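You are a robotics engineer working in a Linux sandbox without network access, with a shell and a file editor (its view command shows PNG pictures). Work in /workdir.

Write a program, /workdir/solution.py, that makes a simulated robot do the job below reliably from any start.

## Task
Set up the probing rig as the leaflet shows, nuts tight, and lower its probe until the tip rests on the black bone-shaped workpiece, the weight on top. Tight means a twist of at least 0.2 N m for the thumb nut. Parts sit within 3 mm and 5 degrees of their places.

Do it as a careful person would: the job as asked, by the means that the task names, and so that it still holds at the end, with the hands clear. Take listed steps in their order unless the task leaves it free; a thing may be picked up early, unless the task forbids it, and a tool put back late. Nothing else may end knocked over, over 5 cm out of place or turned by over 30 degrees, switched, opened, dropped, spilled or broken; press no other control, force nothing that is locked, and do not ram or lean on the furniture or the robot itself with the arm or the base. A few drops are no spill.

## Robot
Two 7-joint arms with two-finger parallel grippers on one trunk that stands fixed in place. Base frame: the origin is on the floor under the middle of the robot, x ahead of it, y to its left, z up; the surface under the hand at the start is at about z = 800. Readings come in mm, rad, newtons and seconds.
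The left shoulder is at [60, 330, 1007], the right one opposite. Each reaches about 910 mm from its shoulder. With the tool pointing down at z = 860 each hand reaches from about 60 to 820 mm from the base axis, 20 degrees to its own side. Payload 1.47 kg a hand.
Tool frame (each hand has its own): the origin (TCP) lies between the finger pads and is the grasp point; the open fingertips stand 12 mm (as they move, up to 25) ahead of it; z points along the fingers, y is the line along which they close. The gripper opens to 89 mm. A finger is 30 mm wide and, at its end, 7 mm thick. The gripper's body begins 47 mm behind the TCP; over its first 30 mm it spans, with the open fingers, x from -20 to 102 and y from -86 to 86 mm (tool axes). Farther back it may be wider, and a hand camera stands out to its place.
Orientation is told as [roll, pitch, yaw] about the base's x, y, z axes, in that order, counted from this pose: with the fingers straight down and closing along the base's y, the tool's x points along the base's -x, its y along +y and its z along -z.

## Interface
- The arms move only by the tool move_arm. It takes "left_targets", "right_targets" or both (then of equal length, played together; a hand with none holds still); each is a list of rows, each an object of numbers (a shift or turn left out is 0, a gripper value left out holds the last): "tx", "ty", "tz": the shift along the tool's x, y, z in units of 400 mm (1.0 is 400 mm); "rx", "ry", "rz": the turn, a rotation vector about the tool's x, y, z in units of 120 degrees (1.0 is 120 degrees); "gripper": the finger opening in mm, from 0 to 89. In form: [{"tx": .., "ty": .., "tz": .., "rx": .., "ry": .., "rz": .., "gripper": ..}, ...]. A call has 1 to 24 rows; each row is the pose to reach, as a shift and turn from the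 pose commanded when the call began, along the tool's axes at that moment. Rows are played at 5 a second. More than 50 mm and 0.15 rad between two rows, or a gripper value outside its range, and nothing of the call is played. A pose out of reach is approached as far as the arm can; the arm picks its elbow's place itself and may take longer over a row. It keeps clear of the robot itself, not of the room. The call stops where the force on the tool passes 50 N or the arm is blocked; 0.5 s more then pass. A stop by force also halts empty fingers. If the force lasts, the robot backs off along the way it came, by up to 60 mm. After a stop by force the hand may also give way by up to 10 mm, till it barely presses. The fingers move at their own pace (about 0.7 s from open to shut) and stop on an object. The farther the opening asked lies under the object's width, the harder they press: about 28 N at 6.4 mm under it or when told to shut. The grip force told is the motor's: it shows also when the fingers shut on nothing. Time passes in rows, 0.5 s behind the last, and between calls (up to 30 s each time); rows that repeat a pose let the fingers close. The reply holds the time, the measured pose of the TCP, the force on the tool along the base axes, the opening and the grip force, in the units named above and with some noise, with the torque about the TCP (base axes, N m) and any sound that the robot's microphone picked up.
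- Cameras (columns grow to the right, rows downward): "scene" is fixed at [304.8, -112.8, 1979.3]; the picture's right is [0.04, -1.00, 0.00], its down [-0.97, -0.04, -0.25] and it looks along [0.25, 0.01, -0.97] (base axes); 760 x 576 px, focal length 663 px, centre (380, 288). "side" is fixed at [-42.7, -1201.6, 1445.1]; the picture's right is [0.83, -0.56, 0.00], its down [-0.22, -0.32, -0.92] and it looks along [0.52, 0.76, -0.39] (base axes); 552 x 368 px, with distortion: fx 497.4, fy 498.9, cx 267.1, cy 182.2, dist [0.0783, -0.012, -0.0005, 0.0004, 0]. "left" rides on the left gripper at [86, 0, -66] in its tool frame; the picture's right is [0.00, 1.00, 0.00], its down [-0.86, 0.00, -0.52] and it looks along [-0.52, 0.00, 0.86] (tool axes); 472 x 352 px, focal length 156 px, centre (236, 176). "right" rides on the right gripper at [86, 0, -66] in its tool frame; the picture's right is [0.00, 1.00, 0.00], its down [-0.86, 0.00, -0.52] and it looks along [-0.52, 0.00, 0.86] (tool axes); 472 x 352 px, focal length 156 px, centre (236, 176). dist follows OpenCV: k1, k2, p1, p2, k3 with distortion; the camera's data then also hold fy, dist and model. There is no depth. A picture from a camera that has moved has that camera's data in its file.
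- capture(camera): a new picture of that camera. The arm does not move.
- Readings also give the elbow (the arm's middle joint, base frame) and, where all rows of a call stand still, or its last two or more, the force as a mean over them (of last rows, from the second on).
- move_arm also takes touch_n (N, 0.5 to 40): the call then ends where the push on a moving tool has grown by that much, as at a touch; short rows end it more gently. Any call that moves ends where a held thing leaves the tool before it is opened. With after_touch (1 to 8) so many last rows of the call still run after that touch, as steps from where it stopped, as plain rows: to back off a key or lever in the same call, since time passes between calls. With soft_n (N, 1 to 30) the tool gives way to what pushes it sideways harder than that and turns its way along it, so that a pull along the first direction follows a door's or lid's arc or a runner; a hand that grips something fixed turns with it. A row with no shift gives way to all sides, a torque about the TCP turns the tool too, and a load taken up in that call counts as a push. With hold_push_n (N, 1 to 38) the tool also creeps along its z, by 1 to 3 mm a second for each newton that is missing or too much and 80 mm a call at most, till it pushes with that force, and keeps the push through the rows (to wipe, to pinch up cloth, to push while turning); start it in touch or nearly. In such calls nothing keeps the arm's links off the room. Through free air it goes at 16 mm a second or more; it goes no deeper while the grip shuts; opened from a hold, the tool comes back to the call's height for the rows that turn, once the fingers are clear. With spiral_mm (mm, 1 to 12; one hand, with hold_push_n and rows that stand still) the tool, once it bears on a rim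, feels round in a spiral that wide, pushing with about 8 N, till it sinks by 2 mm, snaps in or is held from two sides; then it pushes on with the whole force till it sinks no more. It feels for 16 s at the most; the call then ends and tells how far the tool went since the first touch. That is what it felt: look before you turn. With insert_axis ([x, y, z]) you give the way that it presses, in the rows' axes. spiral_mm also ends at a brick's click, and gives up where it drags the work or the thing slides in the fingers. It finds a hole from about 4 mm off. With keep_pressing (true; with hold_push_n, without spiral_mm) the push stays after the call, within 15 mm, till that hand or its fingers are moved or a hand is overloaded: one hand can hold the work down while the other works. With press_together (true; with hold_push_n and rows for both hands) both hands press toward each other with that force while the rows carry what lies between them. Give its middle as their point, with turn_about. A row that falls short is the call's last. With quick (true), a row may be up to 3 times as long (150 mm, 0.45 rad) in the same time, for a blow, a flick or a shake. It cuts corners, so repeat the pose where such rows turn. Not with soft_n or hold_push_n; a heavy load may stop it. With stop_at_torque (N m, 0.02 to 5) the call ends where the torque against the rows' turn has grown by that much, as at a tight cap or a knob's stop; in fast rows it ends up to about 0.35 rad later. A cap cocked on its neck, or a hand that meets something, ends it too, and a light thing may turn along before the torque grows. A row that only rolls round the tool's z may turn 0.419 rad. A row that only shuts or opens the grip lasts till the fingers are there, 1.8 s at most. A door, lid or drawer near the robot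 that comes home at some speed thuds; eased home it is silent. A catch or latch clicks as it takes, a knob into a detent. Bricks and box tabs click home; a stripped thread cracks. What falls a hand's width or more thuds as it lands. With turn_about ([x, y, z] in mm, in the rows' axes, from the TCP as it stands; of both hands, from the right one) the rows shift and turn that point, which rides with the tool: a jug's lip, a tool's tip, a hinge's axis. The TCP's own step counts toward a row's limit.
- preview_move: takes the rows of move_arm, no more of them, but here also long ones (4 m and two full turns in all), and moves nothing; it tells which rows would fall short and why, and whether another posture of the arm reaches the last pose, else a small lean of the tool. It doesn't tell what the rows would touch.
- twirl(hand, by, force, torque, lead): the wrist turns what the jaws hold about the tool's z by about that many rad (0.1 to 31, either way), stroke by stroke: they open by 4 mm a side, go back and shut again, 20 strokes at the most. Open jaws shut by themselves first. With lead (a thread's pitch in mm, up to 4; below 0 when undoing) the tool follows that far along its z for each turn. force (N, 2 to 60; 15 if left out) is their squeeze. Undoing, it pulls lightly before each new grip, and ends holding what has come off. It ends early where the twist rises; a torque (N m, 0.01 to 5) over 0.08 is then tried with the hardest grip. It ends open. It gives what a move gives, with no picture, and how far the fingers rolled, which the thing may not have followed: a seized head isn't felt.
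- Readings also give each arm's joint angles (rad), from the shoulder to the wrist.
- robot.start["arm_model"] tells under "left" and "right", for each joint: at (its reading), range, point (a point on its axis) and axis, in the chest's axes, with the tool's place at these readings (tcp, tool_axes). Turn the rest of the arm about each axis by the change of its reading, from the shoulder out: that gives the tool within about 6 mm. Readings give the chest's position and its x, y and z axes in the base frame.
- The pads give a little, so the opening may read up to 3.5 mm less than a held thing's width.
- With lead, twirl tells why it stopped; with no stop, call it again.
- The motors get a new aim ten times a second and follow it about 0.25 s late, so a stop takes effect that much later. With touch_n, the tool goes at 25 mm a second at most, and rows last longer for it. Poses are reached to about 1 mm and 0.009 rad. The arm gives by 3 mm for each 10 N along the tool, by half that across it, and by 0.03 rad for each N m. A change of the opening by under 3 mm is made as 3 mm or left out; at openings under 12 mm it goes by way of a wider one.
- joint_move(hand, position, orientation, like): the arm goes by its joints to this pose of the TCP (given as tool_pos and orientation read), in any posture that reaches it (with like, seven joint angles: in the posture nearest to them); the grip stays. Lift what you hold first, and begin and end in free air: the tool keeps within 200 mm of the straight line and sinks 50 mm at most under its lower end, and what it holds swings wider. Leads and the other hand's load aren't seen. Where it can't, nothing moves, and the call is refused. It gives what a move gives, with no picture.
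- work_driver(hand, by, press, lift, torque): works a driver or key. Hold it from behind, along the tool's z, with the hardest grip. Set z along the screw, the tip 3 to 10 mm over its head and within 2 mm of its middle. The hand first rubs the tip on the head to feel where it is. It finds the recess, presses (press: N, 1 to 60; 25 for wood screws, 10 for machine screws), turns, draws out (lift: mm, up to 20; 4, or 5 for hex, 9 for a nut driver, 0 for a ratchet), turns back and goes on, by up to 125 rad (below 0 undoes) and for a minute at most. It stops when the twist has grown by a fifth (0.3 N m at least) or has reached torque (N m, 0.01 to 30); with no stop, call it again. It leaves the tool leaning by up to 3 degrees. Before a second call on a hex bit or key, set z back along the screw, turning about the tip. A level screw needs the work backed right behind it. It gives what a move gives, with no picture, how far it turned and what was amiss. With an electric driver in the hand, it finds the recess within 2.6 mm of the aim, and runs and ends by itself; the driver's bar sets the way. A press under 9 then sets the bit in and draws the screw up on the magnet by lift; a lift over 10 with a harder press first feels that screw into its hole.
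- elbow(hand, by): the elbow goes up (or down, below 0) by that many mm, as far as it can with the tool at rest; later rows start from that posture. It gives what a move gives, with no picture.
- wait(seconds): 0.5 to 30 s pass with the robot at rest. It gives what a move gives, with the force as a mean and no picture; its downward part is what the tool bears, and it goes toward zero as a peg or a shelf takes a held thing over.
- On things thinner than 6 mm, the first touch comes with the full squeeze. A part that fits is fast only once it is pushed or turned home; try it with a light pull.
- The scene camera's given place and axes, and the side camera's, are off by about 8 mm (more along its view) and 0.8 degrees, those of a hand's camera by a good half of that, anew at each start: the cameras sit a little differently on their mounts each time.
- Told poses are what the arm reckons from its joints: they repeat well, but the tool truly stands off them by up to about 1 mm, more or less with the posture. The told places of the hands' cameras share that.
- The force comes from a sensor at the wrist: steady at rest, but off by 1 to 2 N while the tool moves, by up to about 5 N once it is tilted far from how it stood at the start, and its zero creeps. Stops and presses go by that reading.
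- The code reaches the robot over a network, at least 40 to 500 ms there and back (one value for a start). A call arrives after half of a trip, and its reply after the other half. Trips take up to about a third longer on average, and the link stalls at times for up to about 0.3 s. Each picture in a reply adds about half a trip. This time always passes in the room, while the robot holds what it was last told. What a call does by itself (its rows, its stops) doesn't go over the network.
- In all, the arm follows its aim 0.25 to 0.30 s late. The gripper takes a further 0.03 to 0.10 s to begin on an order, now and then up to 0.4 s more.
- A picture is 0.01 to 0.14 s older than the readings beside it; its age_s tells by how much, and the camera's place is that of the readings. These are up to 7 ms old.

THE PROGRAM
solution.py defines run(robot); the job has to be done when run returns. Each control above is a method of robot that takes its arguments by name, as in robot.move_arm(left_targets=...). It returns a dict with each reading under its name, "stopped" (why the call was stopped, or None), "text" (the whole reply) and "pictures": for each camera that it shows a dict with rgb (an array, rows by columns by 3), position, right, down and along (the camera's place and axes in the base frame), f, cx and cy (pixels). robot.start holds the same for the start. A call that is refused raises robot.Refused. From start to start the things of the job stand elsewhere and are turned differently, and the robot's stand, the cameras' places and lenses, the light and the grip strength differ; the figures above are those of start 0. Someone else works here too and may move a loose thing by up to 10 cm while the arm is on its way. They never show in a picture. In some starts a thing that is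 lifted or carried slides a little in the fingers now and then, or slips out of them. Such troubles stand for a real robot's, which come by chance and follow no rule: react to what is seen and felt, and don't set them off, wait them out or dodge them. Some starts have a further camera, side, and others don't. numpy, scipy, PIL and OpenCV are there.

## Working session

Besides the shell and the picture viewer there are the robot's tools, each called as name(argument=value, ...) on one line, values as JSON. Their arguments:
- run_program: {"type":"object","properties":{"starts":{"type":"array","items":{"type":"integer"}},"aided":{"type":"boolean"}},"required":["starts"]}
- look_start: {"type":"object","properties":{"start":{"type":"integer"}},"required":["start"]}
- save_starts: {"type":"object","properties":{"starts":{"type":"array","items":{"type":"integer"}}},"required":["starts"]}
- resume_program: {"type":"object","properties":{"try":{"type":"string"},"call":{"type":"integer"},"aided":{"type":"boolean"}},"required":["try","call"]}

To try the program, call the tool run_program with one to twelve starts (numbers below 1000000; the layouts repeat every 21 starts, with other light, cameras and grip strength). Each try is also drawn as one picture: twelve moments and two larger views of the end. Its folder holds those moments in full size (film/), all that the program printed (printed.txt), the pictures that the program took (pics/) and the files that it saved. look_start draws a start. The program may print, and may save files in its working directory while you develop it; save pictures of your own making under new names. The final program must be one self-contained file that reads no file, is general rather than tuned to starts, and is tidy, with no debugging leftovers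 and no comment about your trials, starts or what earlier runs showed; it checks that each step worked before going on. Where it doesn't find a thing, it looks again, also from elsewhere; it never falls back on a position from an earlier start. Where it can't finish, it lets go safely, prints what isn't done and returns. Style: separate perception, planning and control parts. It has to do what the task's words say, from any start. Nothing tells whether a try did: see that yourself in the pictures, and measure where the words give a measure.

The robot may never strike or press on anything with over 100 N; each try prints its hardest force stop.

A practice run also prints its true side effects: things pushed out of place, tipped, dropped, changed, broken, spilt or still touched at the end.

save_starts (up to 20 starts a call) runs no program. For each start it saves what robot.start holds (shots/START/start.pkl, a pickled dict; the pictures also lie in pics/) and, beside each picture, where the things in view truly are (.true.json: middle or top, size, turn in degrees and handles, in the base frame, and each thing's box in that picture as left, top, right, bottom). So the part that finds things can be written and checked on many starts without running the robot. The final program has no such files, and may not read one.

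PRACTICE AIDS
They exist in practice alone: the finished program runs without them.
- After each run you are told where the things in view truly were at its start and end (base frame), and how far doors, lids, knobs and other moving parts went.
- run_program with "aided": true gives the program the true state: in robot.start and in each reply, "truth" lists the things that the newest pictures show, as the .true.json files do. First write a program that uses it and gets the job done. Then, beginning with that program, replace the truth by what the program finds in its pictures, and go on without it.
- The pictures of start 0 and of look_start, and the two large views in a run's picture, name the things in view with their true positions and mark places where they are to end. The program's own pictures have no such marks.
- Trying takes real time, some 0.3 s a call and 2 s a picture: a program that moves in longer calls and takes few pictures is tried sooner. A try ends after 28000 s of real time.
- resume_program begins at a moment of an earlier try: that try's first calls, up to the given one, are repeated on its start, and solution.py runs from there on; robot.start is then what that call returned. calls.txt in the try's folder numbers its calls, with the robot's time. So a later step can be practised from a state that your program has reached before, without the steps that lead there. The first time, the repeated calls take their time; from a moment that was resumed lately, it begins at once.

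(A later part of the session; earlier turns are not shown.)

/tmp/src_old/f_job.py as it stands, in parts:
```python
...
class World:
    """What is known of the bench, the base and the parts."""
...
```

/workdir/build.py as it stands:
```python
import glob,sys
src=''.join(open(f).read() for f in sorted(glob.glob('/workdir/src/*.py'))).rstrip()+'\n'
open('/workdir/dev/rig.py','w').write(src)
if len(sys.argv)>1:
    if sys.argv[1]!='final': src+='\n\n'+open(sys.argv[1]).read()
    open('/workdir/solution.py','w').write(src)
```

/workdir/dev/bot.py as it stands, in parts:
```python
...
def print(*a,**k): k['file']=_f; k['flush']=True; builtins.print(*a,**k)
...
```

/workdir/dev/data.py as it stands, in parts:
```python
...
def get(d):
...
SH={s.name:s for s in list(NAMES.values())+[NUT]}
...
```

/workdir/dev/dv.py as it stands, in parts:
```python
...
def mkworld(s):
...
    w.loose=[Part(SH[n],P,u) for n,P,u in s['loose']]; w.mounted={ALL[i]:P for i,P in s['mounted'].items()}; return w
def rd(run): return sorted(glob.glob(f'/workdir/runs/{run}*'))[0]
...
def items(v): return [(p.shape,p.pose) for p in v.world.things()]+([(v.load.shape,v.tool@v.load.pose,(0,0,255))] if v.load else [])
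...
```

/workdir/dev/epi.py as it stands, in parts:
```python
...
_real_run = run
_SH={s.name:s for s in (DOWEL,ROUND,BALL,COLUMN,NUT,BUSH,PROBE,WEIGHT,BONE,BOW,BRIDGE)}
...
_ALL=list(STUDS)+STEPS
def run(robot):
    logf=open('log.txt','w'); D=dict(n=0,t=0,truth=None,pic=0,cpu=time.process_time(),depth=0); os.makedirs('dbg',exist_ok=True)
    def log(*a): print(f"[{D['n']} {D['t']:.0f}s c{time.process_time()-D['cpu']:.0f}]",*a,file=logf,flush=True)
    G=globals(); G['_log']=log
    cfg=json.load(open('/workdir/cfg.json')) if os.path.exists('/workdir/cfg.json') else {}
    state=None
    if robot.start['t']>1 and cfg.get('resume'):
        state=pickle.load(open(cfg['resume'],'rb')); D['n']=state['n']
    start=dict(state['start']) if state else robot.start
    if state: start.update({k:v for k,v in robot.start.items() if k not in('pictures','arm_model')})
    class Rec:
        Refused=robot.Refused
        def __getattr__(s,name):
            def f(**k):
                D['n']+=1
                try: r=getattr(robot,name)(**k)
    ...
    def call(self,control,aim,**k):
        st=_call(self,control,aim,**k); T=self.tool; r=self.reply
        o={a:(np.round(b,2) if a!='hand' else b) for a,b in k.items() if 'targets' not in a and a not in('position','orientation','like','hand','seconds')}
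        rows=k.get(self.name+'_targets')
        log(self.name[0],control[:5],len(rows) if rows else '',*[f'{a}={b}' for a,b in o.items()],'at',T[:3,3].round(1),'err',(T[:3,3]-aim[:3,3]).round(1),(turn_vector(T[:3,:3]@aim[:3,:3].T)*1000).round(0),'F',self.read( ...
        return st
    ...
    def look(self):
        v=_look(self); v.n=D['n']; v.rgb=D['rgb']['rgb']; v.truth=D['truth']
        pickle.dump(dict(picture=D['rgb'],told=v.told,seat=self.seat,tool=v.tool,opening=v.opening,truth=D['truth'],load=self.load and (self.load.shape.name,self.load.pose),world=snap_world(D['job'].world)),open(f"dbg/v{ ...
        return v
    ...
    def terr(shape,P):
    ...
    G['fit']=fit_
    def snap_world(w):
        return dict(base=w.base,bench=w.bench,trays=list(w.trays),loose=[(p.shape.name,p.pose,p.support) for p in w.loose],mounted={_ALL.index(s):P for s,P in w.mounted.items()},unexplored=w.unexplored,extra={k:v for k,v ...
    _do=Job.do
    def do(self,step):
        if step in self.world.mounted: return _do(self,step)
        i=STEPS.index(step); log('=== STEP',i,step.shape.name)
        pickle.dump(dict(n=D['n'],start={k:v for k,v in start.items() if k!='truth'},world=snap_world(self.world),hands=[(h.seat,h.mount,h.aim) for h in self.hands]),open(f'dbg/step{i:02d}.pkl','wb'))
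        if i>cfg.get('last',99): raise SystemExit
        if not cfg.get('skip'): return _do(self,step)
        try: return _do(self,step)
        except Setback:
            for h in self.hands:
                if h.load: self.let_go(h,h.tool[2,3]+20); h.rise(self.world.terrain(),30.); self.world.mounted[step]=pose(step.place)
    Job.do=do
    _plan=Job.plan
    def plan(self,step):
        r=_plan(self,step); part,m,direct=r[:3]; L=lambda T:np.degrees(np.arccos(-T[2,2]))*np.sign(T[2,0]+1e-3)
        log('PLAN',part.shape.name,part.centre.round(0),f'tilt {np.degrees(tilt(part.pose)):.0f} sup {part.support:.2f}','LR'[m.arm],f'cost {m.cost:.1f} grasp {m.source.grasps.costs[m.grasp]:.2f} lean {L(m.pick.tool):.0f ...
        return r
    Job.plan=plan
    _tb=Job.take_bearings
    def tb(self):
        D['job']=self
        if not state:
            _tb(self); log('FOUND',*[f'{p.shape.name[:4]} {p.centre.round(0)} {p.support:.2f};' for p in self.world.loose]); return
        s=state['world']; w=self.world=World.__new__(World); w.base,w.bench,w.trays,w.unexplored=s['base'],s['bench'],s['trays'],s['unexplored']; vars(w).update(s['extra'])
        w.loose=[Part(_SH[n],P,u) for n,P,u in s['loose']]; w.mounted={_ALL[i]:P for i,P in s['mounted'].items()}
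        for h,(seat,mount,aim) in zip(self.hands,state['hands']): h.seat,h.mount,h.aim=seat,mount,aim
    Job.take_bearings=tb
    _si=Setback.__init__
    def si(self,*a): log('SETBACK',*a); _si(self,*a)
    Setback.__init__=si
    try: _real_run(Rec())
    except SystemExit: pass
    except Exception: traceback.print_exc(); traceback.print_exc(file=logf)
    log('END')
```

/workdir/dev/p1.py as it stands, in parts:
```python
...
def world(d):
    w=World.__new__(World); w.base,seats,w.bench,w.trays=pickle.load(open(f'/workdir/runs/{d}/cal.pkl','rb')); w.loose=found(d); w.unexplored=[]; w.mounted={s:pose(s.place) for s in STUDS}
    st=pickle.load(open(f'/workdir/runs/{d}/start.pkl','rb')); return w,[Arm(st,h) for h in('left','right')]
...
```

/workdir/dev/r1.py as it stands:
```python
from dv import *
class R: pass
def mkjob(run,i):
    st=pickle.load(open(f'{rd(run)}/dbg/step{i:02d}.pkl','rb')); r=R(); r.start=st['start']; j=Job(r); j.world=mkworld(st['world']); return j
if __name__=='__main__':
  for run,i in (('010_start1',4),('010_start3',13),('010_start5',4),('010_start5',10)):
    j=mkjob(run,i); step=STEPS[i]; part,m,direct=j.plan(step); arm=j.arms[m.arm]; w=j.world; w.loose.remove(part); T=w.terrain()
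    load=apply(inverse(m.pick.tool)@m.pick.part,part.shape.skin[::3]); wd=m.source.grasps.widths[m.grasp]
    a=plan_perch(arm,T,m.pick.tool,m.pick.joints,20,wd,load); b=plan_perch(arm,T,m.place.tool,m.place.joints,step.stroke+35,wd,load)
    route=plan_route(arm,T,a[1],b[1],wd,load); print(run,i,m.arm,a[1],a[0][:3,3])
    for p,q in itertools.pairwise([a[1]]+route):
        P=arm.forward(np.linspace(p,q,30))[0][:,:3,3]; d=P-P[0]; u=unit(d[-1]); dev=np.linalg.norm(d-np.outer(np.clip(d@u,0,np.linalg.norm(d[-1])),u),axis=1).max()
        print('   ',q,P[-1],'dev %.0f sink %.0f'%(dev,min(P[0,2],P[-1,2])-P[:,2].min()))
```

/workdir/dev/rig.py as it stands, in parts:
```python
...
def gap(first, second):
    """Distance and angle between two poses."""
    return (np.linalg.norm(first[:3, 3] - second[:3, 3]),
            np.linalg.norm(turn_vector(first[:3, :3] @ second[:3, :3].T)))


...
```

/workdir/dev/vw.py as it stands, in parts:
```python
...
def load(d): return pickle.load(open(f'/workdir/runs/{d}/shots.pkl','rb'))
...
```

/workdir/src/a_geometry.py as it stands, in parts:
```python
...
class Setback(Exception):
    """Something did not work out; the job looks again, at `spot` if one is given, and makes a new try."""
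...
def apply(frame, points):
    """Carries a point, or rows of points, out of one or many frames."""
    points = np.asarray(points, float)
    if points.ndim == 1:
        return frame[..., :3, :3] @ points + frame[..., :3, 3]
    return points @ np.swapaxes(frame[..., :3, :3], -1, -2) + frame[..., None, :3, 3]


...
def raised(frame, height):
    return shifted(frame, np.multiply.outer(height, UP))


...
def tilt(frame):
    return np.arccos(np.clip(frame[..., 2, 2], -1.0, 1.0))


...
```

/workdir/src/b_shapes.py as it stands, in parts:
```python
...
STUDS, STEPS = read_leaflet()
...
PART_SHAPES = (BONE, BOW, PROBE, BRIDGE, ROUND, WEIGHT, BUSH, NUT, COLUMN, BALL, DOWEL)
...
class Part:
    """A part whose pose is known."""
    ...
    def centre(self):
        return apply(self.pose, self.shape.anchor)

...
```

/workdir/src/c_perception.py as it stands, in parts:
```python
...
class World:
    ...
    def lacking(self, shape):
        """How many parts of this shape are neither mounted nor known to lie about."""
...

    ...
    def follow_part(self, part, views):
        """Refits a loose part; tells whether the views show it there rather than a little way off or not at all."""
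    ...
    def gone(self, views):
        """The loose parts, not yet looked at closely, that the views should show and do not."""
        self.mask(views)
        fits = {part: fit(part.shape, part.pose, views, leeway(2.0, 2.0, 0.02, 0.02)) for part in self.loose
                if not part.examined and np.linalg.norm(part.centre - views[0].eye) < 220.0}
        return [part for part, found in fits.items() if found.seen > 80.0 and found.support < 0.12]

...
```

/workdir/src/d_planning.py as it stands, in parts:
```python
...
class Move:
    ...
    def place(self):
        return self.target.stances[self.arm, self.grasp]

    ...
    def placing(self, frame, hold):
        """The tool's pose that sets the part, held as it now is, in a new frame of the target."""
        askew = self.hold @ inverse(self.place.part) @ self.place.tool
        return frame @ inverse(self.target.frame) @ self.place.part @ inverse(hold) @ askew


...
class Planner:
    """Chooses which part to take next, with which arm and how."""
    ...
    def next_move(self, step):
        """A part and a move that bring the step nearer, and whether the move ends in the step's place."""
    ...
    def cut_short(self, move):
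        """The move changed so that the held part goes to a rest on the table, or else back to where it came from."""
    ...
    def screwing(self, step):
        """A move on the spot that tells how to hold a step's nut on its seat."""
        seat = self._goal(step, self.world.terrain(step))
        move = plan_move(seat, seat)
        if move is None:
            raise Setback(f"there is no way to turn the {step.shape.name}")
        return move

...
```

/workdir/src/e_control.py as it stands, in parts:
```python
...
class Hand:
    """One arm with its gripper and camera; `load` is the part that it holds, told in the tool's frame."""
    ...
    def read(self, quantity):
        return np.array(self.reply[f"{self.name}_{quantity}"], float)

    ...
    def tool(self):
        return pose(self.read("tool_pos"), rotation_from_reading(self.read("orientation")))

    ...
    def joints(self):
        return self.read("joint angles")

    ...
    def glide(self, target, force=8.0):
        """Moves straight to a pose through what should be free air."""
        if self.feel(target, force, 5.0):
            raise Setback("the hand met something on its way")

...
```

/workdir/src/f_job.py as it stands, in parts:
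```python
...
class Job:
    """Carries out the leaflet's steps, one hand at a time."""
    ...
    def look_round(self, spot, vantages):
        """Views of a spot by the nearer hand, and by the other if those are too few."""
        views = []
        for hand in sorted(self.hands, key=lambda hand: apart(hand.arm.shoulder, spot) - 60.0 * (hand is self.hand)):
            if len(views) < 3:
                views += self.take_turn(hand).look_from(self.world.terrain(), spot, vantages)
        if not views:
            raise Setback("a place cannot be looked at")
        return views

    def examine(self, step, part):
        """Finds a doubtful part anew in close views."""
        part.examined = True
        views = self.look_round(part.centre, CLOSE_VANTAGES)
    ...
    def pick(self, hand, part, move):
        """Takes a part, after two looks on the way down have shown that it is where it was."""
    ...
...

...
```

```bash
        if not world.follow_base(views, hand.load):
            raise Setback("the base is not where it was", world.base[:3, 3])
        world.follow_mates(step, views, hand.load)
        tool = move.placing(world.goal(step), hand.load.pose)
        hand.glide(raised(tool, step.stroke + 12.0))
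        try:
            hand.slide_home(raised(tool, step.thread), step.stroke - step.thread)
        except Setback:
            self.planner.shunned.append(move.place.tool)
            raise
        if step.thread:
            hand.screw(max(0.0, ROLL_RANGE - hand.joints[6]))
        world.mounted[step] = inverse(world.base) @ raised(world.goal(step), step.thread)
        try:
            hand.let_go()
            views = [hand.look()]
            hand.rise(world.terrain(), 35.0)
            views.append(hand.look())
        finally:
            del world.mounted[step]
        world.follow_base(views)
        found = world.find_on_place(step, views)
        if found.support < World.PRESENT or not world.in_place(step, found.pose):
            raise Setback(f"the {step.shape.name} is not seen in its place", world.goal(step)[:3, 3])
        world.mounted[step] = inverse(world.base) @ found.pose

    def tighten(self, step):
        """Screws a nut down to its seat and makes it tight."""
        world = self.world
        self.move = move = self.planner.screwing(step)
        hand = self.take_turn(self.hands[move.arm])
        hand.grip(NUT_OPENING)
        hand.hover(world.terrain(), move.place, 45.0)
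        if not world.follow_base([hand.look()]):
            raise Setback("the base is not where it was", world.base[:3, 3])
        tool = move.placing(world.goal(step), move.hold)
        hand.glide(raised(tool, 25.0))
        hand.glide(tool)
        hand.run_down(tool[:3, 3], step.thread)
        hand.glide(raised(hand.aim, 30.0))
        hand.grip(0.0)
        top = apply(world.goal(step), NUT.height * UP) - finger_reach(0.0) * tool[:3, 2]
        twist = 0.0
        for _ in range(3):
            if twist < 1.3 * TIGHT:
                twist = max(twist, hand.wring(top))
        if twist < 1.1 * TIGHT:
            raise Setback(f"the nut bore only {twist:.2f} N m")
        world.mounted[step] = pose(step.place)
        self.tightened.append(step)
        hand.rise(world.terrain(), 20.0)

    # Getting on

    def finished(self, step):
        return bool(self.world) and step in self.world.mounted and (not step.thread or step in self.tightened)

    def advance(self, step):
        """Does the next thing that the step needs."""
        world = self.world
        if step in world.mounted:
            self.tighten(step)
        elif world.doubtful():
            self.examine(step, min(world.doubtful(), key=lambda part: apart(part.centre, self.hand.tool[:3, 3])))
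        elif not world.at_hand(step.shape):
            self.sweep(step)
        else:
            part, self.move, direct = self.planner.next_move(step)
            hand = self.take_turn(self.hands[self.move.arm])
            self.pick(hand, part, self.move)
            if direct:
                self.mount(hand, self.move, step)
            else:
                self.put_down(hand, self.move)

    def unload(self):
        """Sets aside what the hand holds or, if that fails, sets it down where it is."""
        hand = self.hand
        try:
            if hand.load:
                depth = -self.world.terrain().headroom(apply(hand.tool, hand.load.skin), 9.0)
                hand.rise(self.world.terrain(), depth + 10.0)
                self.put_down(hand, self.planner.cut_short(self.move))
        except self.troubles:
            if hand.load:
                hand.set_down()

    def recover(self, step, spot):
        """Frees the hand, and finds anew what lies round the spot where something went wrong."""
        world = self.world
        spot = np.r_[spot[:2], world.ground().height(spot) + 15.0]
        self.unload()
        world.unexplored = [prism(circle(140.0, spot[:2]), TABLE_LEVEL, TABLE_LEVEL + 80.0)]
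        try:
            self.hand.rise(world.terrain(), 0.0)
            views = self.look_round(spot, WIDE_VANTAGES)
        finally:
            world.unexplored = []
        world.review(step, views, spot, 150.0)

    def do(self, step):
        """Works at a step until it is finished, starting afresh after each setback."""
        setbacks, spot = 0, None
        for _ in range(MOST_ACTIONS):
            try:
                if spot is not None:
                    self.recover(step, spot)
                    spot = None
                if self.finished(step):
                    return
                self.advance(step)
            except self.troubles as trouble:
                setbacks += 1
                if setbacks > MOST_SETBACKS:
                    raise
                print(f"Trying again: {trouble}")
                if spot is None:
                    spot = getattr(trouble, "spot", None)
                    spot = self.hand.tool[:3, 3] if spot is None else spot
        raise Setback(f"the {step.shape.name} did not get to its place")

    def retire(self):
        """Lets go of anything that is still held, and takes the hands clear."""
        try:
            self.unload()
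            self.hand.rise(self.world.terrain(), 0.0)
            for hand in sorted(self.hands, key=lambda hand: hand is not self.hand):
                hand.park(self.world.terrain())
        except self.troubles as trouble:
            print(f"The hands may not be clear: {trouble}")


def run(robot):
    job = Job(robot)
    try:
        job.take_bearings()
        for step in STEPS:
            job.do(step)
    except job.troubles as trouble:
        print(f"Giving up: {trouble}")
    if job.world:
        job.retire()
    left = [f"tightening of a {step.shape.name}" if job.world and step in job.world.mounted else step.shape.name
            for step in STEPS if not job.finished(step)]
    print("Not done: " + ", ".join(left) if left else "The rig is set up.")
EOF
python3 - <<'EOF'
def sub(path, old, new, count=1):
    s=open(path).read()
    assert old in s, (path, old)
    open(path,'w').write(s.replace(old,new,count))
P='/workdir/src/c_perception.py'
s=open(P).read()
a=s.index('def calibrate'); b=s.index('def resting_poses')
s=s[:a]+'''def calibrate(sightings, base):
    """Finds the base and a hand camera's seat on its mount from (view, fit) pairs made with the camera as told."""
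    arm_error = np.diag([0.5] * 3 + [0.002] * 3) ** 2
    whiten = [np.linalg.cholesky(np.linalg.inv(np.linalg.inv(found.information) + arm_error)).T for _, found in sightings]

    def unpack(values):
        return pose([values[0], values[1], base[2, 3]], about("z", values[2])), pose(values[3:6], turn(values[6:]))

    def misfit(values):
        frame, seat = unpack(values)
        rows = [values[3:] / ([8.0] * 3 + [0.012] * 3)]
        for (view, found), scale in zip(sightings, whiten):
            expected = view.told @ inverse(view.told @ seat) @ frame
            shift = apply(expected, BASE_PRINT.anchor) - apply(found.pose, BASE_PRINT.anchor)
            rows.append(scale @ np.r_[shift, turn_vector(expected[:3, :3] @ found.pose[:3, :3].T)])
        return np.concatenate(rows)

    start = np.r_[base[:2, 3], heading(base), np.zeros(6)]
    return unpack(least_squares(misfit, start, loss="soft_l1", f_scale=2.0, x_scale="jac").x)


'''+s[b:]
open(P,'w').write(s)
sub(P,'''    def doubtful(self):''','''    def at_hand(self, shape):
        return [part for part in self.loose if part.shape is shape]

    def doubtful(self):''')
sub(P,'''        return (sum(step.shape is shape and step not in self.mounted for step in STEPS)
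                - sum(part.shape is shape for part in self.loose))''','''        return sum(step.shape is shape and step not in self.mounted for step in STEPS) - len(self.at_hand(shape))''')
sub('/workdir/src/d_planning.py','''        parts = sorted((part for part in world.loose if part.shape is step.shape),
''','''        parts = sorted(world.at_hand(step.shape),
''')
EOF
cat dev/dv.py | head -60
```

```text
from rig import *
import rig,pickle,glob,sys,time,os
from data import draw,zoom,NAMES,SH
from vw import sheet
np.set_printoptions(precision=2,suppress=True,linewidth=200)
ALL=list(STUDS)+STEPS
def mkworld(s):
    w=World.__new__(World); w.base,w.bench,w.trays,w.unexplored=s['base'],s['bench'],s['trays'],s['unexplored']; vars(w).update(s['extra']); w.decoys=[]
    w.loose=[Part(SH[n],P,u) for n,P,u in s['loose']]; w.mounted={ALL[i]:P for i,P in s['mounted'].items()}; return w
def rd(run): return sorted(glob.glob(f'/workdir/runs/{run}*'))[0]
def lv(run,n):
    d=pickle.load(open(f'{rd(run)}/dbg/v{n:04d}.pkl','rb')); v=View(d['picture'],d['told'],d['seat'],d['tool'],d['opening']); v.rgb=d['picture']['rgb']; v.truth=d['truth']; v.n=n
    v.load=d['load'] and Part(SH[d['load'][0]],d['load'][1]); v.world=mkworld(d['world']); return v
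def ns(run): return [int(f[-8:-4]) for f in sorted(glob.glob(f'{rd(run)}/dbg/v*.pkl'))]
def items(v): return [(p.shape,p.pose) for p in v.world.things()]+([(v.load.shape,v.tool@v.load.pose,(0,0,255))] if v.load else [])
if __name__=='__main__':
    run=sys.argv[1]; mode=sys.argv[2]; ims=[]
    for n in map(int,sys.argv[3:]):
        v=lv(run,n)
        if mode[0]=='h': ims.append(zoom(v,items(v) if mode=='h' else [],apply(v.tool,[0,0,25.]),55,400))
        else: ims.append(draw(v,items(v) if mode=='f' else [],1.5))
    sheet(ims,min(len(ims),3 if mode[0]=='h' else 2),'a.png')
```

```bash
cd /workdir && python3 - <<'EOF'
def sub(path, old, new, count=1):
    s=open(path).read()
    assert old in s, (path, old)
    open(path,'w').write(s.replace(old,new,count))
J='src/f_job.py'
sub(J,'''        views = []
        for _ in range(2):
            views.append(hand.look())
            if not world.follow_part(part, views):
                world.loose.remove(part)
                raise Setback(f"the {part.shape.name} is not where it was", part.centre)
            for other in world.gone(views) if len(views) == 1 else ():
                other.support = 0.0
                raise Setback(f"the {other.shape.name} is not where it was", other.centre)
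            hand.glide(raised(part.pose @ relative, over))
''','''        views = []
        for _ in range(2):
            views.append(hand.look())
            missing = world.gone(views) if world.follow_part(part, views) else [part]
            if missing:
                world.loose.remove(missing[0])
                raise Setback(f"the {missing[0].shape.name} is not where it was", missing[0].centre)
            hand.glide(raised(part.pose @ relative, over))
''')
E='dev/epi.py'
s=open(E).read()
a=s.index("    def snap_world")
s=s[:a]+'''    def snap_world(w):
        return w and dict(base=w.base,bench=w.bench,trays=list(w.trays),loose=[(p.shape.name,p.pose,p.support,p.examined) for p in w.loose],decoys=[(p.shape.name,p.pose) for p in w.decoys],mounted={_ALL.index(s):P for s,P in w.mounted.items()},unexplored=w.unexplored)
    def found(w): return ' '.join(f'{p.shape.name[:4]} {p.centre.round(0)} t{np.degrees(tilt(p.pose)):.0f} {p.support:.2f};' for p in w.loose).replace('. ',' ').replace('.]',']')
    _do=Job.do
    def do(self,step):
        if self.finished(step): return
        i=STEPS.index(step); log('=== STEP',i,step.shape.name)
        pickle.dump(dict(n=D['n'],start={k:v for k,v in start.items() if k!='truth'},world=snap_world(self.world),hands=[(h.seat,h.mount,h.aim) for h in self.hands],hand=self.hands.index(self.hand),tightened=[_ALL.index(s) for s in self.tightened]),open(f'dbg/step{i:02d}.pkl','wb'))
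        if i>cfg.get('last',99): raise SystemExit
        return _do(self,step)
    Job.do=do
    _plan=Planner.next_move
    def plan(self,step):
        r=_plan(self,step); part,m,direct=r[:3]; L=lambda T:np.degrees(np.arccos(-T[2,2]))*np.sign(T[2,0]+1e-3)
        log('PLAN',part.shape.name,part.centre.round(0),f'tilt {np.degrees(tilt(part.pose)):.0f} sup {part.support:.2f}','LR'[m.arm],f'cost {m.cost:.1f} grasp {m.source.grasps.costs[m.grasp]:.2f} lean {L(m.pick.tool):.0f}>{L(m.place.tool):.0f}','direct' if direct else ('via' if part.shape is step.shape else 'asi'),m.target.frame[:3,3].round(0),round(np.degrees(tilt(m.target.frame))))
        return r
    Planner.next_move=plan
    _rev=World.review
    def rev(self,step,views,spot,reach):
        before=list(self.loose); _rev(self,step,views,spot,reach)
        log('REVIEW',spot.round(0),reach,len(views),'views; new:',*[f'{p.shape.name[:4]} {p.centre.round(0)} t{np.degrees(tilt(p.pose)):.0f} {p.support:.2f} {terr(p.shape,p.pose)};' for p in self.loose if p not in before],'lacking',[s.name[:4] for s in PART_SHAPES if self.lacking(s)])
    World.review=rev
    _fl=World.follow_load
    def fl(self,load,views,up):
        P=_fl(self,load,views,up); T=views[-1].tool
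        if P is not load.pose: log('NOTE slid',(apply(T@P,load.shape.anchor)-apply(T@load.pose,load.shape.anchor)).round(1),round(gap(P,load.pose)[1]*1000))
        log('  load',terr(load.shape,T@P)); return P
    World.follow_load=fl
    _wr=Hand.wring
    def wr(self,top):
        t=_wr(self,top); log(f'NOTE twist {t:.2f}'); return t
    Hand.wring=wr
    _sw=Job.sweep
    def sw(self,step):
        log('NOTE sweep'); _sw(self,step); log('FOUND',found(self.world))
    Job.sweep=sw
    _tb=Job.take_bearings
    def tb(self):
        D['job']=self
        if not state:
            _tb(self); log('FOUND',found(self.world),'lacking',[s.name[:4] for s in PART_SHAPES if self.world.lacking(s)]); return
        s=state['world']; w=self.world=World.__new__(World); w.base,w.bench,w.trays,w.unexplored=s['base'],s['bench'],s['trays'],s['unexplored']
        w.loose=[Part(_SH[n],*r) for n,*r in s['loose']]; w.decoys=[Part(_SH[n],P) for n,P in s['decoys']]; w.mounted={_ALL[i]:P for i,P in s['mounted'].items()}
        for h,(seat,mount,aim) in zip(self.hands,state['hands']): h.seat,h.mount,h.aim=seat,mount,aim
        self.planner=Planner(w,[h.arm for h in self.hands]); self.hand=self.hands[state['hand']]; self.tightened=[_ALL[i] for i in state['tightened']]
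    Job.take_bearings=tb
    _si=Setback.__init__
    def si(self,*a): log('SETBACK',a[0]); _si(self,*a)
    Setback.__init__=si
    import builtins
    G['print']=lambda *a,**k: builtins.print(*a,**k) if k or not str(a[0]).startswith('Trying') else None
    try: _real_run(Rec())
    except SystemExit: pass
    except Exception: traceback.print_exc(); traceback.print_exc(file=logf)
    log('END')
'''
s=s.replace("""f'w{self.opening:.1f}',(""","""f'w{self.opening:.1f}',f"Tz{self.read('wrist_torque')[2]:.2f} j{self.joints[6]:.1f}" if 'stop_at_torque' in k or 'hold_push_n' in k else '',(""")
s=s.replace("""        st=_call(self,control,aim,**k); T=self.tool""","""        try: st=_call(self,control,aim,**k)
        except Setback: log(self.name[0],control[:5],'slip at',self.tool[:3,3].round(1),f'w{self.opening:.1f}'); raise
        T=self.tool""")
s=s.replace("""    if robot.start['t']>1 and cfg.get('resume'):
        state=pickle.load(open(cfg['resume'],'rb'))""","""    if robot.start['t']>1 and cfg.get('resume'):
        state=pickle.load(open(cfg['resume'],'rb'))""")
open(E,'w').write(s)
sub('dev/dv.py',"vars(w).update(s['extra']); w.decoys=[]","w.decoys=[Part(SH[n],P) for n,P in s.get('decoys',[])]")
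sub('dev/dv.py',"[Part(SH[n],P,u) for n,P,u in s['loose']]","[Part(SH[n],*r) for n,*r in s['loose']]")
open('dev/r1.py','w').write('''from dv import *
class R: Refused=KeyError
def mkjob(run,i):
    st=pickle.load(open(f'{rd(run)}/dbg/step{i:02d}.pkl','rb')); r=R(); r.start=st['start']; j=Job(r); j.world=mkworld(st['world']); j.planner=Planner(j.world,[h.arm for h in j.hands]); return j
def show(j,step):
    t=time.time(); part,m,direct=j.planner.next_move(step); L=lambda T:np.degrees(np.arccos(-T[2,2]))*np.sign(T[2,0]+1e-3)
    print(part.shape.name,part.centre.round(0),f'tilt {np.degrees(tilt(part.pose)):.0f}','LR'[m.arm],f'cost {m.cost:.1f} lean {L(m.pick.tool):.0f}>{L(m.place.tool):.0f}',direct,'depth %.0f'%m.source.depth,'%.1fs'%(time.time()-t)); return part,m,direct
if __name__=='__main__':
    j=mkjob(sys.argv[1],int(sys.argv[2])); show(j,STEPS[int(sys.argv[2])])
''')
EOF
echo '{}' > cfg.json; python3 build.py dev/epi.py; cd dev; python3 - <<'EOF'
from r1 import *
for run,i in (('010_start1',4),('010_start3',12),('010_start3',13),('010_start5',4),('010_start5',10),('010_start3',15)):
    try:
        j=mkjob(run,i); part,m,d=show(j,STEPS[i])
        print(gap(m.placing(m.target.frame,m.hold),m.place.tool))
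        j.world.loose.remove(part); c=j.planner.cut_short(m); print(c.target.frame[:3,3],c.target is m.source)
        if STEPS[i].thread: m=j.planner.screwing(STEPS[i]); print(m.arm,m.place.tool[:3,3],m.cost)
    except Exception as e:
        import traceback; traceback.print_exc()
EOF
```

```text
dowel [433. 301. 807.] tilt 90 R cost 4.0 lean -20>70 True depth 5 0.4s
(np.float64(4.8291840602658266e-08), np.float64(6.398821690900215e-17))
[344.44 141.64 800.  ] False
thumb nut [ 679. -435.  809.] tilt 0 R cost 1.0 lean 0>0 True depth 6 1.5s
(np.float64(2.5431077927142497e-13), np.float64(3.06796814160023e-16))
[ 378.26 -494.19  800.  ] False
1 [444.6   39.39 934.02] 0.7523923059983681
thumb nut [ 611. -275.  814.] tilt 0 R cost 2.2 lean -25>-25 False depth 0 1.9s
(np.float64(1.3368125219199995e-08), np.float64(1.3741261028092527e-16))
[ 378.26 -494.19  800.  ] False
0 [642.73  65.49 922.02] 0.43233274268079197
dowel [516. 207. 818.] tilt 49 R cost 2.3 lean 11>50 True depth 7 0.4s
(np.float64(3.946075865551803e-08), np.float64(2.856549690637158e-16))
[317.65 118.53 800.  ] False
column [ 423. -159.  811.] tilt 90 L cost 2.5 lean -15>75 True depth 6 0.8s
(np.float64(3.7990912140719414e-08), np.float64(1.876400203615685e-15))
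[ 316.92 -106.47  800.  ] False
probe [ 609. -217.  923.] tilt 0 R cost 0.2 lean 0>0 True depth 42 0.6s
(np.float64(7.207369496872041e-13), np.float64(6.322200124754968e-18))
[ 609.33 -217.07  805.95] True
```

run_program(starts=[0,1,2,3,4,5], aided=true)

```text
start 0: the program ran to its end; ended at 3204 s after 1848 calls; force stops 3, the hardest at 50 N; side effects: none; picture: runs/019_start0/film.png
truly, at the start (base frame, mm): probing base middle [553.0, -60.0, 858.0], turned 178.0 degrees; locating dowel middle [633.0, 290.0, 827.0], turned 109.0 degrees; locating dowel middle [568.0, 432.0, 821.0], turned 144.0 degrees; locating dowel middle [640.0, 416.0, 821.0], turned 18.0 degrees; locating dowel middle [740.0, 285.0, 827.0], turned 156.0 degrees; locating dowel middle [646.0, 145.0, 827.0], turned 92.0 degrees; bone-shaped workpiece middle [770.0, 358.0, 819.0], turned -160.0 degrees; bowed workpiece middle [728.0, 185.0, 819.0], turned -90.0 degrees; round workpiece middle [658.0, 191.0, 819.0], turned 75.0 degrees; datum ball middle [587.0, 118.0, 828.0], turned 52.0 degrees; bridge column middle [677.0, -310.0, 842.0], turned -73.0 degrees; bridge column middle [691.0, -393.0, 842.0], turned -2.0 degrees; probe bridge middle [739.0, -326.0, 822.0], turned -88.0 degrees; guide bush middle [571.0, -255.0, 819.0], turned 51.0 degrees; plunger probe middle [670.0, -510.0, 821.0], turned -10.0 degrees; probe weight middle [545.0, -487.0, 807.0], turned 52.0 degrees
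truly, at the end (base frame, mm): probing base middle [565.0, -66.0, 858.0], turned -178.0 degrees; locating dowel middle [655.0, -10.0, 827.0], turned 83.0 degrees; locating dowel middle [607.0, -104.0, 827.0], turned -43.0 degrees; locating dowel middle [595.0, -12.0, 827.0], turned -22.0 degrees; locating dowel middle [526.0, -107.0, 827.0], turned 115.0 degrees; locating dowel middle [531.0, -22.0, 827.0], turned 79.0 degrees; bone-shaped workpiece middle [570.0, -105.0, 831.0], turned -178.0 degrees; bowed workpiece middle [625.0, -19.0, 831.0], turned -178.0 degrees; round workpiece middle [531.0, -23.0, 831.0], turned 63.0 degrees; datum ball middle [465.0, -25.0, 835.0], turned 71.0 degrees; bridge column middle [467.0, -110.0, 854.0], turned -39.0 degrees; bridge column middle [666.0, -102.0, 854.0], turned 16.0 degrees; probe bridge middle [567.0, -106.0, 896.0], turned 2.0 degrees; guide bush middle [567.0, -103.0, 907.0], turned 159.0 degrees; plunger probe middle [567.0, -103.0, 908.0], turned 41.0 degrees; probe weight middle [545.0, -487.0, 807.0], turned 52.0 degrees
Giving up: the arm was stopped on its way
Not done: probe, weight

start 1: the program ran to its end; ended at 555 s after 349 calls; force stops 0; side effects: none; picture: runs/019_start1/film.png
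truly, at the start (base frame, mm): probing base middle [560.0, 65.0, 858.0], turned -90.0 degrees; locating dowel middle [490.0, 475.0, 827.0], turned -90.0 degrees; locating dowel middle [473.0, 367.0, 827.0], turned 26.0 degrees; locating dowel middle [521.0, 502.0, 827.0], turned -16.0 degrees; locating dowel middle [566.0, 339.0, 827.0], turned -117.0 degrees; locating dowel middle [434.0, 301.0, 806.0], turned 90.0 degrees; bone-shaped workpiece middle [668.0, 462.0, 819.0], turned -121.0 degrees; bowed workpiece middle [628.0, 285.0, 819.0], turned -90.0 degrees; round workpiece middle [561.0, 428.0, 819.0], turned 163.0 degrees; datum ball middle [485.0, 519.0, 828.0], turned 108.0 degrees; bridge column middle [403.0, -319.0, 811.0], turned 92.0 degrees; bridge column middle [588.0, -366.0, 842.0], turned -37.0 degrees; probe bridge middle [635.0, -235.0, 822.0], turned -90.0 degrees; guide bush middle [576.0, -130.0, 818.0], turned -98.0 degrees; plunger probe middle [516.0, -120.0, 830.0], turned 154.0 degrees; probe weight middle [525.0, -388.0, 811.0], turned 47.0 degrees
truly, at the end (base frame, mm): probing base middle [560.0, 65.0, 858.0], turned -90.0 degrees; locating dowel middle [508.0, 97.0, 827.0], turned -136.0 degrees; locating dowel middle [600.0, 25.0, 827.0], turned 85.0 degrees; locating dowel middle [508.0, 157.0, 827.0], turned -47.0 degrees; locating dowel middle [600.0, 105.0, 827.0], turned -177.0 degrees; locating dowel middle [434.0, 301.0, 806.0], turned 90.0 degrees; bone-shaped workpiece middle [668.0, 462.0, 819.0], turned -121.0 degrees; bowed workpiece middle [628.0, 285.0, 819.0], turned -90.0 degrees; round workpiece middle [561.0, 428.0, 819.0], turned 163.0 degrees; datum ball middle [485.0, 519.0, 828.0], turned 108.0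 degrees; bridge column middle [403.0, -319.0, 811.0], turned 92.0 degrees; bridge column middle [588.0, -366.0, 842.0], turned -37.0 degrees; probe bridge middle [635.0, -235.0, 822.0], turned -90.0 degrees; guide bush middle [576.0, -130.0, 818.0], turned -98.0 degrees; plunger probe middle [516.0, -120.0, 830.0], turned 154.0 degrees; probe weight middle [525.0, -388.0, 811.0], turned 47.0 degrees
Traceback (most recent call last):
  File "solution.py", line 2362, in run
    try: _real_run(Rec())
         ~~~~~~~~~^^^^^^^
  File "solution.py", line 2239, in run
    job.do(step)
    ~~~~~~^^^^^^
  File "solution.py", line 2320, in do
    return _do(self,step)
  File "solution.py", line 2212, in do
    self.advance(step)
    ~~~~~~~~~~~~^^^^^^
  File "solution.py", line 2171, in advance
    self.pick(hand, part, self.move)
    ~~~~~~~~~^^^^^^^^^^^^^^^^^^^^^^^
  File "solution.py", line 2075, in pick
    world.decoys += [part] * (missed < 3.0)
                    ~~~~~~~^~~~~~~~~~~~~~~~
TypeError: can't multiply sequence by non-int of type 'numpy.bool'

start 2: the program ran to its end; ended at 1386 s after 789 calls; force stops 0; side effects: none; picture: runs/019_start2/film.png
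truly, at the start (base frame, mm): probing base middle [595.0, -60.0, 858.0], turned -14.0 degrees; locating dowel middle [732.0, 211.0, 827.0], turned -163.0 degrees; locating dowel middle [732.0, 277.0, 827.0], turned -46.0 degrees; locating dowel middle [568.0, 245.0, 827.0], turned -73.0 degrees; locating dowel middle [541.0, 301.0, 821.0], turned -41.0 degrees; locating dowel middle [682.0, 285.0, 827.0], turned -65.0 degrees; bone-shaped workpiece middle [670.0, 394.0, 819.0], turned -180.0 degrees; bowed workpiece middle [723.0, 122.0, 819.0], turned 142.0 degrees; round workpiece middle [615.0, 187.0, 819.0], turned -3.0 degrees; datum ball middle [631.0, 320.0, 834.0], turned 77.0 degrees; bridge column middle [658.0, -286.0, 842.0], turned 51.0 degrees; bridge column middle [572.0, -376.0, 842.0], turned -156.0 degrees; probe bridge middle [735.0, -335.0, 822.0], turned -90.0 degrees; guide bush middle [569.0, -286.0, 818.0], turned 159.0 degrees; plunger probe middle [616.0, -215.0, 827.0], turned -103.0 degrees; probe weight middle [564.0, -468.0, 813.0], turned -22.0 degrees
truly, at the end (base frame, mm): probing base middle [595.0, -60.0, 858.0], turned -14.0 degrees; locating dowel middle [616.0, -112.0, 827.0], turned 167.0 degrees; locating dowel middle [552.0, -103.0, 827.0], turned -105.0 degrees; locating dowel middle [493.0, -89.0, 827.0], turned -102.0 degrees; locating dowel middle [566.0, -12.0, 827.0], turned -70.0 degrees; locating dowel middle [644.0, -31.0, 827.0], turned 130.0 degrees; bone-shaped workpiece middle [602.0, -20.0, 831.0], turned -14.0 degrees; bowed workpiece middle [525.0, -89.0, 831.0], turned -14.0 degrees; round workpiece middle [616.0, -112.0, 831.0], turned 13.0 degrees; datum ball middle [679.0, -127.0, 835.0], turned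 63.0 degrees; bridge column middle [702.0, -45.0, 854.0], turned 82.0 degrees; bridge column middle [508.0, 3.0, 854.0], turned -125.0 degrees; probe bridge middle [605.0, -21.0, 896.0], turned -14.0 degrees; guide bush middle [569.0, -286.0, 818.0], turned 159.0 degrees; plunger probe middle [616.0, -215.0, 827.0], turned -103.0 degrees; probe weight middle [564.0, -468.0, 813.0], turned -22.0 degrees
Giving up: there is no way to take the thumb nut
Not done: thumb nut, guide bush, probe, weight

start 3: the program ran to its end; ended at 1506 s after 856 calls; force stops 0; side effects: rig probe is still touched; picture: runs/019_start3/film.png
truly, at the start (base frame, mm): probing base middle [549.0, 13.0, 858.0], turned 7.0 degrees; locating dowel middle [707.0, 318.0, 827.0], turned -42.0 degrees; locating dowel middle [674.0, 318.0, 827.0], turned -72.0 degrees; locating dowel middle [563.0, 365.0, 827.0], turned -73.0 degrees; locating dowel middle [645.0, 379.0, 827.0], turned 11.0 degrees; locating dowel middle [576.0, 317.0, 827.0], turned -88.0 degrees; bone-shaped workpiece middle [642.0, 465.0, 818.0], turned -168.0 degrees; bowed workpiece middle [631.0, 216.0, 819.0], turned 67.0 degrees; round workpiece middle [713.0, 368.0, 819.0], turned -92.0 degrees; datum ball middle [717.0, 193.0, 834.0], turned 51.0 degrees; bridge column middle [545.0, -219.0, 842.0], turned 25.0 degrees; bridge column middle [714.0, -131.0, 836.0], turned -25.0 degrees; probe bridge middle [685.0, -285.0, 822.0], turned -90.0 degrees; guide bush middle [625.0, -374.0, 818.0], turned -93.0 degrees; plunger probe middle [609.0, -216.0, 879.0], turned -90.0 degrees; probe weight middle [498.0, -410.0, 812.0], turned 114.0 degrees
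truly, at the end (base frame, mm): probing base middle [549.0, 13.0, 858.0], turned 7.0 degrees; locating dowel middle [465.0, -50.0, 827.0], turned -87.0 degrees; locating dowel middle [584.0, 57.0, 827.0], turned 138.0 degrees; locating dowel middle [587.0, -28.0, 827.0], turned -105.0 degrees; locating dowel middle [504.0, 47.0, 827.0], turned -11.0 degrees; locating dowel middle [524.0, -43.0, 827.0], turned -133.0 degrees; bone-shaped workpiece middle [540.0, 52.0, 831.0], turned 7.0 degrees; bowed workpiece middle [494.0, -40.0, 831.0], turned 7.0 degrees; round workpiece middle [587.0, -28.0, 831.0], turned -121.0 degrees; datum ball middle [652.0, -20.0, 835.0], turned -23.0 degrees; bridge column middle [644.0, 65.0, 854.0], turned 41.0 degrees; bridge column middle [445.0, 40.0, 854.0], turned 5.0 degrees; probe bridge middle [543.0, 52.0, 896.0], turned -173.0 degrees; guide bush middle [550.0, -310.0, 819.0], turned -88.0 degrees; plunger probe middle [505.0, -154.0, 879.0], turned -128.0 degrees; probe weight middle [425.0, -387.0, 811.0], turned -173.0 degrees
Traceback (most recent call last):
  File "solution.py", line 2362, in run
    try: _real_run(Rec())
         ~~~~~~~~~^^^^^^^
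  File "solution.py", line 2239, in run
    job.do(step)
    ~~~~~~^^^^^^
  File "solution.py", line 2320, in do
    return _do(self,step)
  File "solution.py", line 2212, in do
    self.advance(step)
    ~~~~~~~~~~~~^^^^^^
  File "solution.py", line 2171, in advance
    self.pick(hand, part, self.move)
    ~~~~~~~~~^^^^^^^^^^^^^^^^^^^^^^^
  File "solution.py", line 2075, in pick
    world.decoys += [part] * (missed < 3.0)
                    ~~~~~~~^~~~~~~~~~~~~~~~
TypeError: can't multiply sequence by non-int of type 'numpy.bool'

start 4: the program ran to its end; ended at 1561 s after 941 calls; force stops 0; side effects: none; picture: runs/019_start4/film.png
truly, at the start (base frame, mm): probing base middle [483.0, 132.0, 858.0], turned -9.0 degrees; locating dowel middle [457.0, 488.0, 827.0], turned 34.0 degrees; locating dowel middle [671.0, 318.0, 821.0], turned 107.0 degrees; locating dowel middle [444.0, 368.0, 821.0], turned 17.0 degrees; locating dowel middle [433.0, 267.0, 806.0], turned 109.0 degrees; locating dowel middle [540.0, 491.0, 827.0], turned 79.0 degrees; bone-shaped workpiece middle [650.0, 517.0, 819.0], turned 93.0 degrees; bowed workpiece middle [546.0, 307.0, 819.0], turned 91.0 degrees; round workpiece middle [544.0, 394.0, 819.0], turned 174.0 degrees; datum ball middle [443.0, 530.0, 828.0], turned 8.0 degrees; bridge column middle [539.0, -251.0, 817.0], turned -144.0 degrees; bridge column middle [541.0, -369.0, 811.0], turned -5.0 degrees; probe bridge middle [635.0, -185.0, 822.0], turned -90.0 degrees; guide bush middle [578.0, -33.0, 813.0], turned 101.0 degrees; plunger probe middle [533.0, -173.0, 824.0], turned -35.0 degrees; probe weight middle [464.0, -303.0, 813.0], turned -114.0 degrees
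truly, at the end (base frame, mm): probing base middle [483.0, 132.0, 858.0], turned -9.0 degrees; locating dowel middle [384.0, 95.0, 827.0], turned -11.0 degrees; locating dowel middle [444.0, 86.0, 827.0], turned 32.0 degrees; locating dowel middle [449.0, 178.0, 827.0], turned 1.0 degrees; locating dowel middle [508.0, 83.0, 827.0], turned 116.0 degrees; locating dowel middle [528.0, 166.0, 827.0], turned -87.0 degrees; bone-shaped workpiece middle [485.0, 172.0, 831.0], turned -9.0 degrees; bowed workpiece middle [415.0, 97.0, 831.0], turned -8.0 degrees; round workpiece middle [508.0, 82.0, 831.0], turned 148.0 degrees; datum ball middle [573.0, 73.0, 835.0], turned -65.0 degrees; bridge column middle [541.0, -250.0, 817.0], turned -146.0 degrees; bridge column middle [473.0, -394.0, 811.0], turned 90.0 degrees; probe bridge middle [635.0, -185.0, 822.0], turned -90.0 degrees; guide bush middle [578.0, -33.0, 813.0], turned 101.0 degrees; plunger probe middle [538.0, -169.0, 823.0], turned -35.0 degrees; probe weight middle [464.0, -303.0, 813.0], turned -114.0 degrees
Giving up: it found no way there; nothing moved
Not done: column, column, bridge, thumb nut, thumb nut, guide bush, probe, weight

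start 5: the program ran to its end; ended at 1884 s after 1086 calls; force stops 0; side effects: rig nut0 is still touched; picture: runs/019_start5/film.png
truly, at the start (base frame, mm): probing base middle [536.0, 73.0, 858.0], turned -90.0 degrees; locating dowel middle [463.0, 298.0, 827.0], turned -1.0 degrees; locating dowel middle [458.0, 330.0, 827.0], turned 27.0 degrees; locating dowel middle [516.0, 207.0, 818.0], turned 137.0 degrees; locating dowel middle [444.0, 452.0, 821.0], turned -81.0 degrees; locating dowel middle [515.0, 331.0, 827.0], turned 141.0 degrees; bone-shaped workpiece middle [630.0, 429.0, 819.0], turned -90.0 degrees; bowed workpiece middle [637.0, 278.0, 819.0], turned 110.0 degrees; round workpiece middle [567.0, 432.0, 819.0], turned 70.0 degrees; datum ball middle [476.0, 561.0, 811.0], turned -176.0 degrees; bridge column middle [422.0, -160.0, 811.0], turned -90.0 degrees; bridge column middle [536.0, -313.0, 842.0], turned 77.0 degrees; probe bridge middle [641.0, -280.0, 822.0], turned 81.0 degrees; guide bush middle [445.0, -297.0, 813.0], turned -179.0 degrees; plunger probe middle [549.0, -259.0, 827.0], turned 73.0 degrees; probe weight middle [440.0, -373.0, 810.0], turned 58.0 degrees
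truly, at the end (base frame, mm): probing base middle [534.0, 74.0, 858.0], turned -89.0 degrees; locating dowel middle [575.0, 34.0, 827.0], turned 119.0 degrees; locating dowel middle [482.0, 166.0, 827.0], turned -2.0 degrees; locating dowel middle [490.0, 41.0, 827.0], turned -94.0 degrees; locating dowel middle [574.0, 114.0, 827.0], turned -156.0 degrees; locating dowel middle [482.0, 106.0, 827.0], turned 112.0 degrees; bone-shaped workpiece middle [575.0, 78.0, 831.0], turned -89.0 degrees; bowed workpiece middle [490.0, 136.0, 831.0], turned -90.0 degrees; round workpiece middle [490.0, 41.0, 831.0], turned 11.0 degrees; datum ball middle [491.0, -25.0, 835.0], turned 142.0 degrees; bridge column middle [576.0, -26.0, 854.0], turned -144.0 degrees; bridge column middle [573.0, 175.0, 854.0], turned 123.0 degrees; probe bridge middle [574.0, 74.0, 896.0], turned -89.0 degrees; guide bush middle [445.0, -297.0, 813.0], turned -179.0 degrees; plunger probe middle [545.0, -270.0, 827.0], turned 73.0 degrees; probe weight middle [440.0, -373.0, 810.0], turned 58.0 degrees
Giving up: the hand met something on its way
The hands may not be clear: the hand met something on its way
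Not done: tightening of a thumb nut, thumb nut, guide bush, probe, weight
```

```bash
cd /workdir; python3 lg.py 019 s | cut -c1-700
```

```text
##### runs/019_start0
 0 dowel@117 [L0.5 -5>-5] spiral@184
 1 dowel@194 [L0.4] !213  the dowel slipped !214  the hand met something on its way
 2 dowel@233 [L0.2]
 3 dowel@262 [L0.2]
 4 dowel@289 [L0.3]
 5 round @317 [L0.2]
 6 bowed @346 [L0.5]
 7 bone-s@372 [t5 L1.4 6>10]
 8 datum @399 [L0.6] spiral@420
 9 column@430 [R0.8] spiral@455
 10 colum@466 [R0.8]
 11 bridg@495 [R0.5]
 12 thumb@522 [R0.6] spiral@545 634: twist 0.26
 13 thumb@636 [R1.2] 746: twist 0.26 790: twist 0.28
 14 guide@791 [R0.6] spiral@813
 15 probe@823 [t89 R1.7 -4>85] !827  the probe is not where it was [t90 R1.6 -15>75] !874  the probe is not seen in its place 893: sweep !1038  the probe was not found 1057: sweep !1192  the arm was stopped on its way 1208: sweep !1353  the probe was not found !1365  the arm was stopped on its way 1383: sweep !1531  the probe was not found !1543  the arm was stopped on its way 1561: sweep !1696  the arm was stopped on its way 1712: sweep !1847  the arm was stopped on its way
[1848 3203s c210] END
##### runs/019_start1
 0 dowel@115 [L0.3]
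 1 dowel@229 [L0.4]
 2 dowel@259 [L0.3]
 3 dowel@288 [L0.2]
 4 dowel@316 [t90 R3.9 -21>70] !321  the dowel is not where it was [t96 R2.6 -19>65] TypeError: can't multiply sequence by non-int of type 'numpy.bool'
[349 555s c74] END
##### runs/019_start2
 0 dowel@117 [L0.3]
 1 dowel@182 [L0.5 -5>-5]
 2 dowel@211 [L0.2]
 3 dowel@241 [L0.2]
 4 dowel@269 [L0.5 10>10]
 5 round @297 [L0.8 5>5]
 6 bowed @324 [t11 L1.2 -9>5]
 7 bone-s@354 [L2.1 5>5]
 8 datum @384 [L2.0 20>20]
 9 column@415 [R0.8]
 10 colum@446 [R1.2 15>15]
 11 bridg@476 [R1.5] spiral@499
 12 thumb@509 [R0.6] 618: twist 0.27
 13 thumb@619 !619  there is no way to take the thumb nut !645  there is no way to take the thumb nut !662  there is no way to take the thumb nut !680  there is no way to take the thumb nut !698  there is no way to take the thumb nut !716  there is no way to take the thumb nut !734  there is no way to take the thumb nut !752  there is no way to take the thumb nut !770  there is no way to take the thumb nut !788  there is no way to take the thumb nut
[789 1386s c129] END
##### runs/019_start3
 0 dowel@114 [L0.3] 164: slid [ -1.6   0.9 -10.3] 78 spiral@167
 1 dowel@177 [L0.4]
 2 dowel@206 [L0.3]
 3 dowel@237 [L0.2]
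 4 dowel@265 [L0.2] 283: slid [  0.9  -0.4 -18.5] 2 spiral@286
 5 round @296 [L0.2]
 6 bowed @326 [L0.9] !342  the bowed workpiece slipped [L0.8]
 7 bone-s@387 [t9 L1.7 10>5]
 8 datum @416 [L0.8]
 9 column@446 [R0.9]
 10 colum@477 [R1.2 15>15]
 11 bridg@506 [R0.5]
 12 thumb@535 [R1.0] 644: twist 0.26 688: twist 0.28
 13 thumb@689 [R3.8 0>3] !694  the thumb nut is not where it was [R3.8 0>3] !727  the hand met something on its way [R3.7 0>3] !750  the hand met something on its way [R3.7 0>3] !784  the hand met something on its way [t8 L1.1 8>0] !818  the guide bush is not where it was [L1.6] TypeError: can't multiply sequence by non-int of type 'numpy.bool'
[856 1506s c99] END
##### runs/019_start4
 0 dowel@112 [L0.3]
 1 dowel@171 [L0.4]
 2 dowel@199 [L0.2]
 3 dowel@228 [L0.3]
 4 dowel@259 [t90 L6.6 45>-45] !273  the dowel slipped [t90 R5.4 -20>70]
 5 round @320 [L0.3] !325  the round workpiece is not where it was [L0.2]
 6 bowed @379 [L0.3]
 7 bone-s@408 [L1.0 10>10]
 8 datum @436 [L0.6]
 9 column@463 [t94 R1.8 4>90] [t90 R1.7 0>90] [t90 R1.7 0>90] 592: slid [-3.2  0.1  0.1] 51 [t90 R1.9 0>90] [t90 R1.9 0>90] [t90 R1.9 0>90] [t90 R1.9 0>90] [t90 R1.7 0>90] [t90 R1.7 0>90] [t90 R1.7 0>90]
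[941 1561s c128] END
##### runs/019_start5
 0 dowel@114 [L0.3]
 1 dowel@199 [L0.5]
 2 dowel@231 [L0.2]
 3 dowel@260 [L0.2]
 4 dowel@288 [t51 L1.9 15>60] 309: slid [  1.8   6.4 -15.2] 41
 5 round @318 [L0.3]
 6 bowed @348 [L0.4]
 7 bone-s@379 [L1.1 10>10]
 8 datum @408 408: sweep [t93 L4.2 -23>70] !582  the datum ball is not seen in its place
 9 column@601 [R1.3 15>15]
 10 colum@633 [t90 L2.4 -15>75] spiral@656
 11 bridg@666 [R3.7]
 12 thumb@699 [L0.5] !782  the nut is not on its seat !857  the nut is not on its seat !932  the nut is not on its seat !1007  the nut is not on its seat !1081  the hand met something on its way !1082  the hand met something on its way !1083  the hand met something on its way !1084  the hand met something on its way !1085  the hand met something on its way !1086  the hand met something on its way
[1086 1883s c180] END
```

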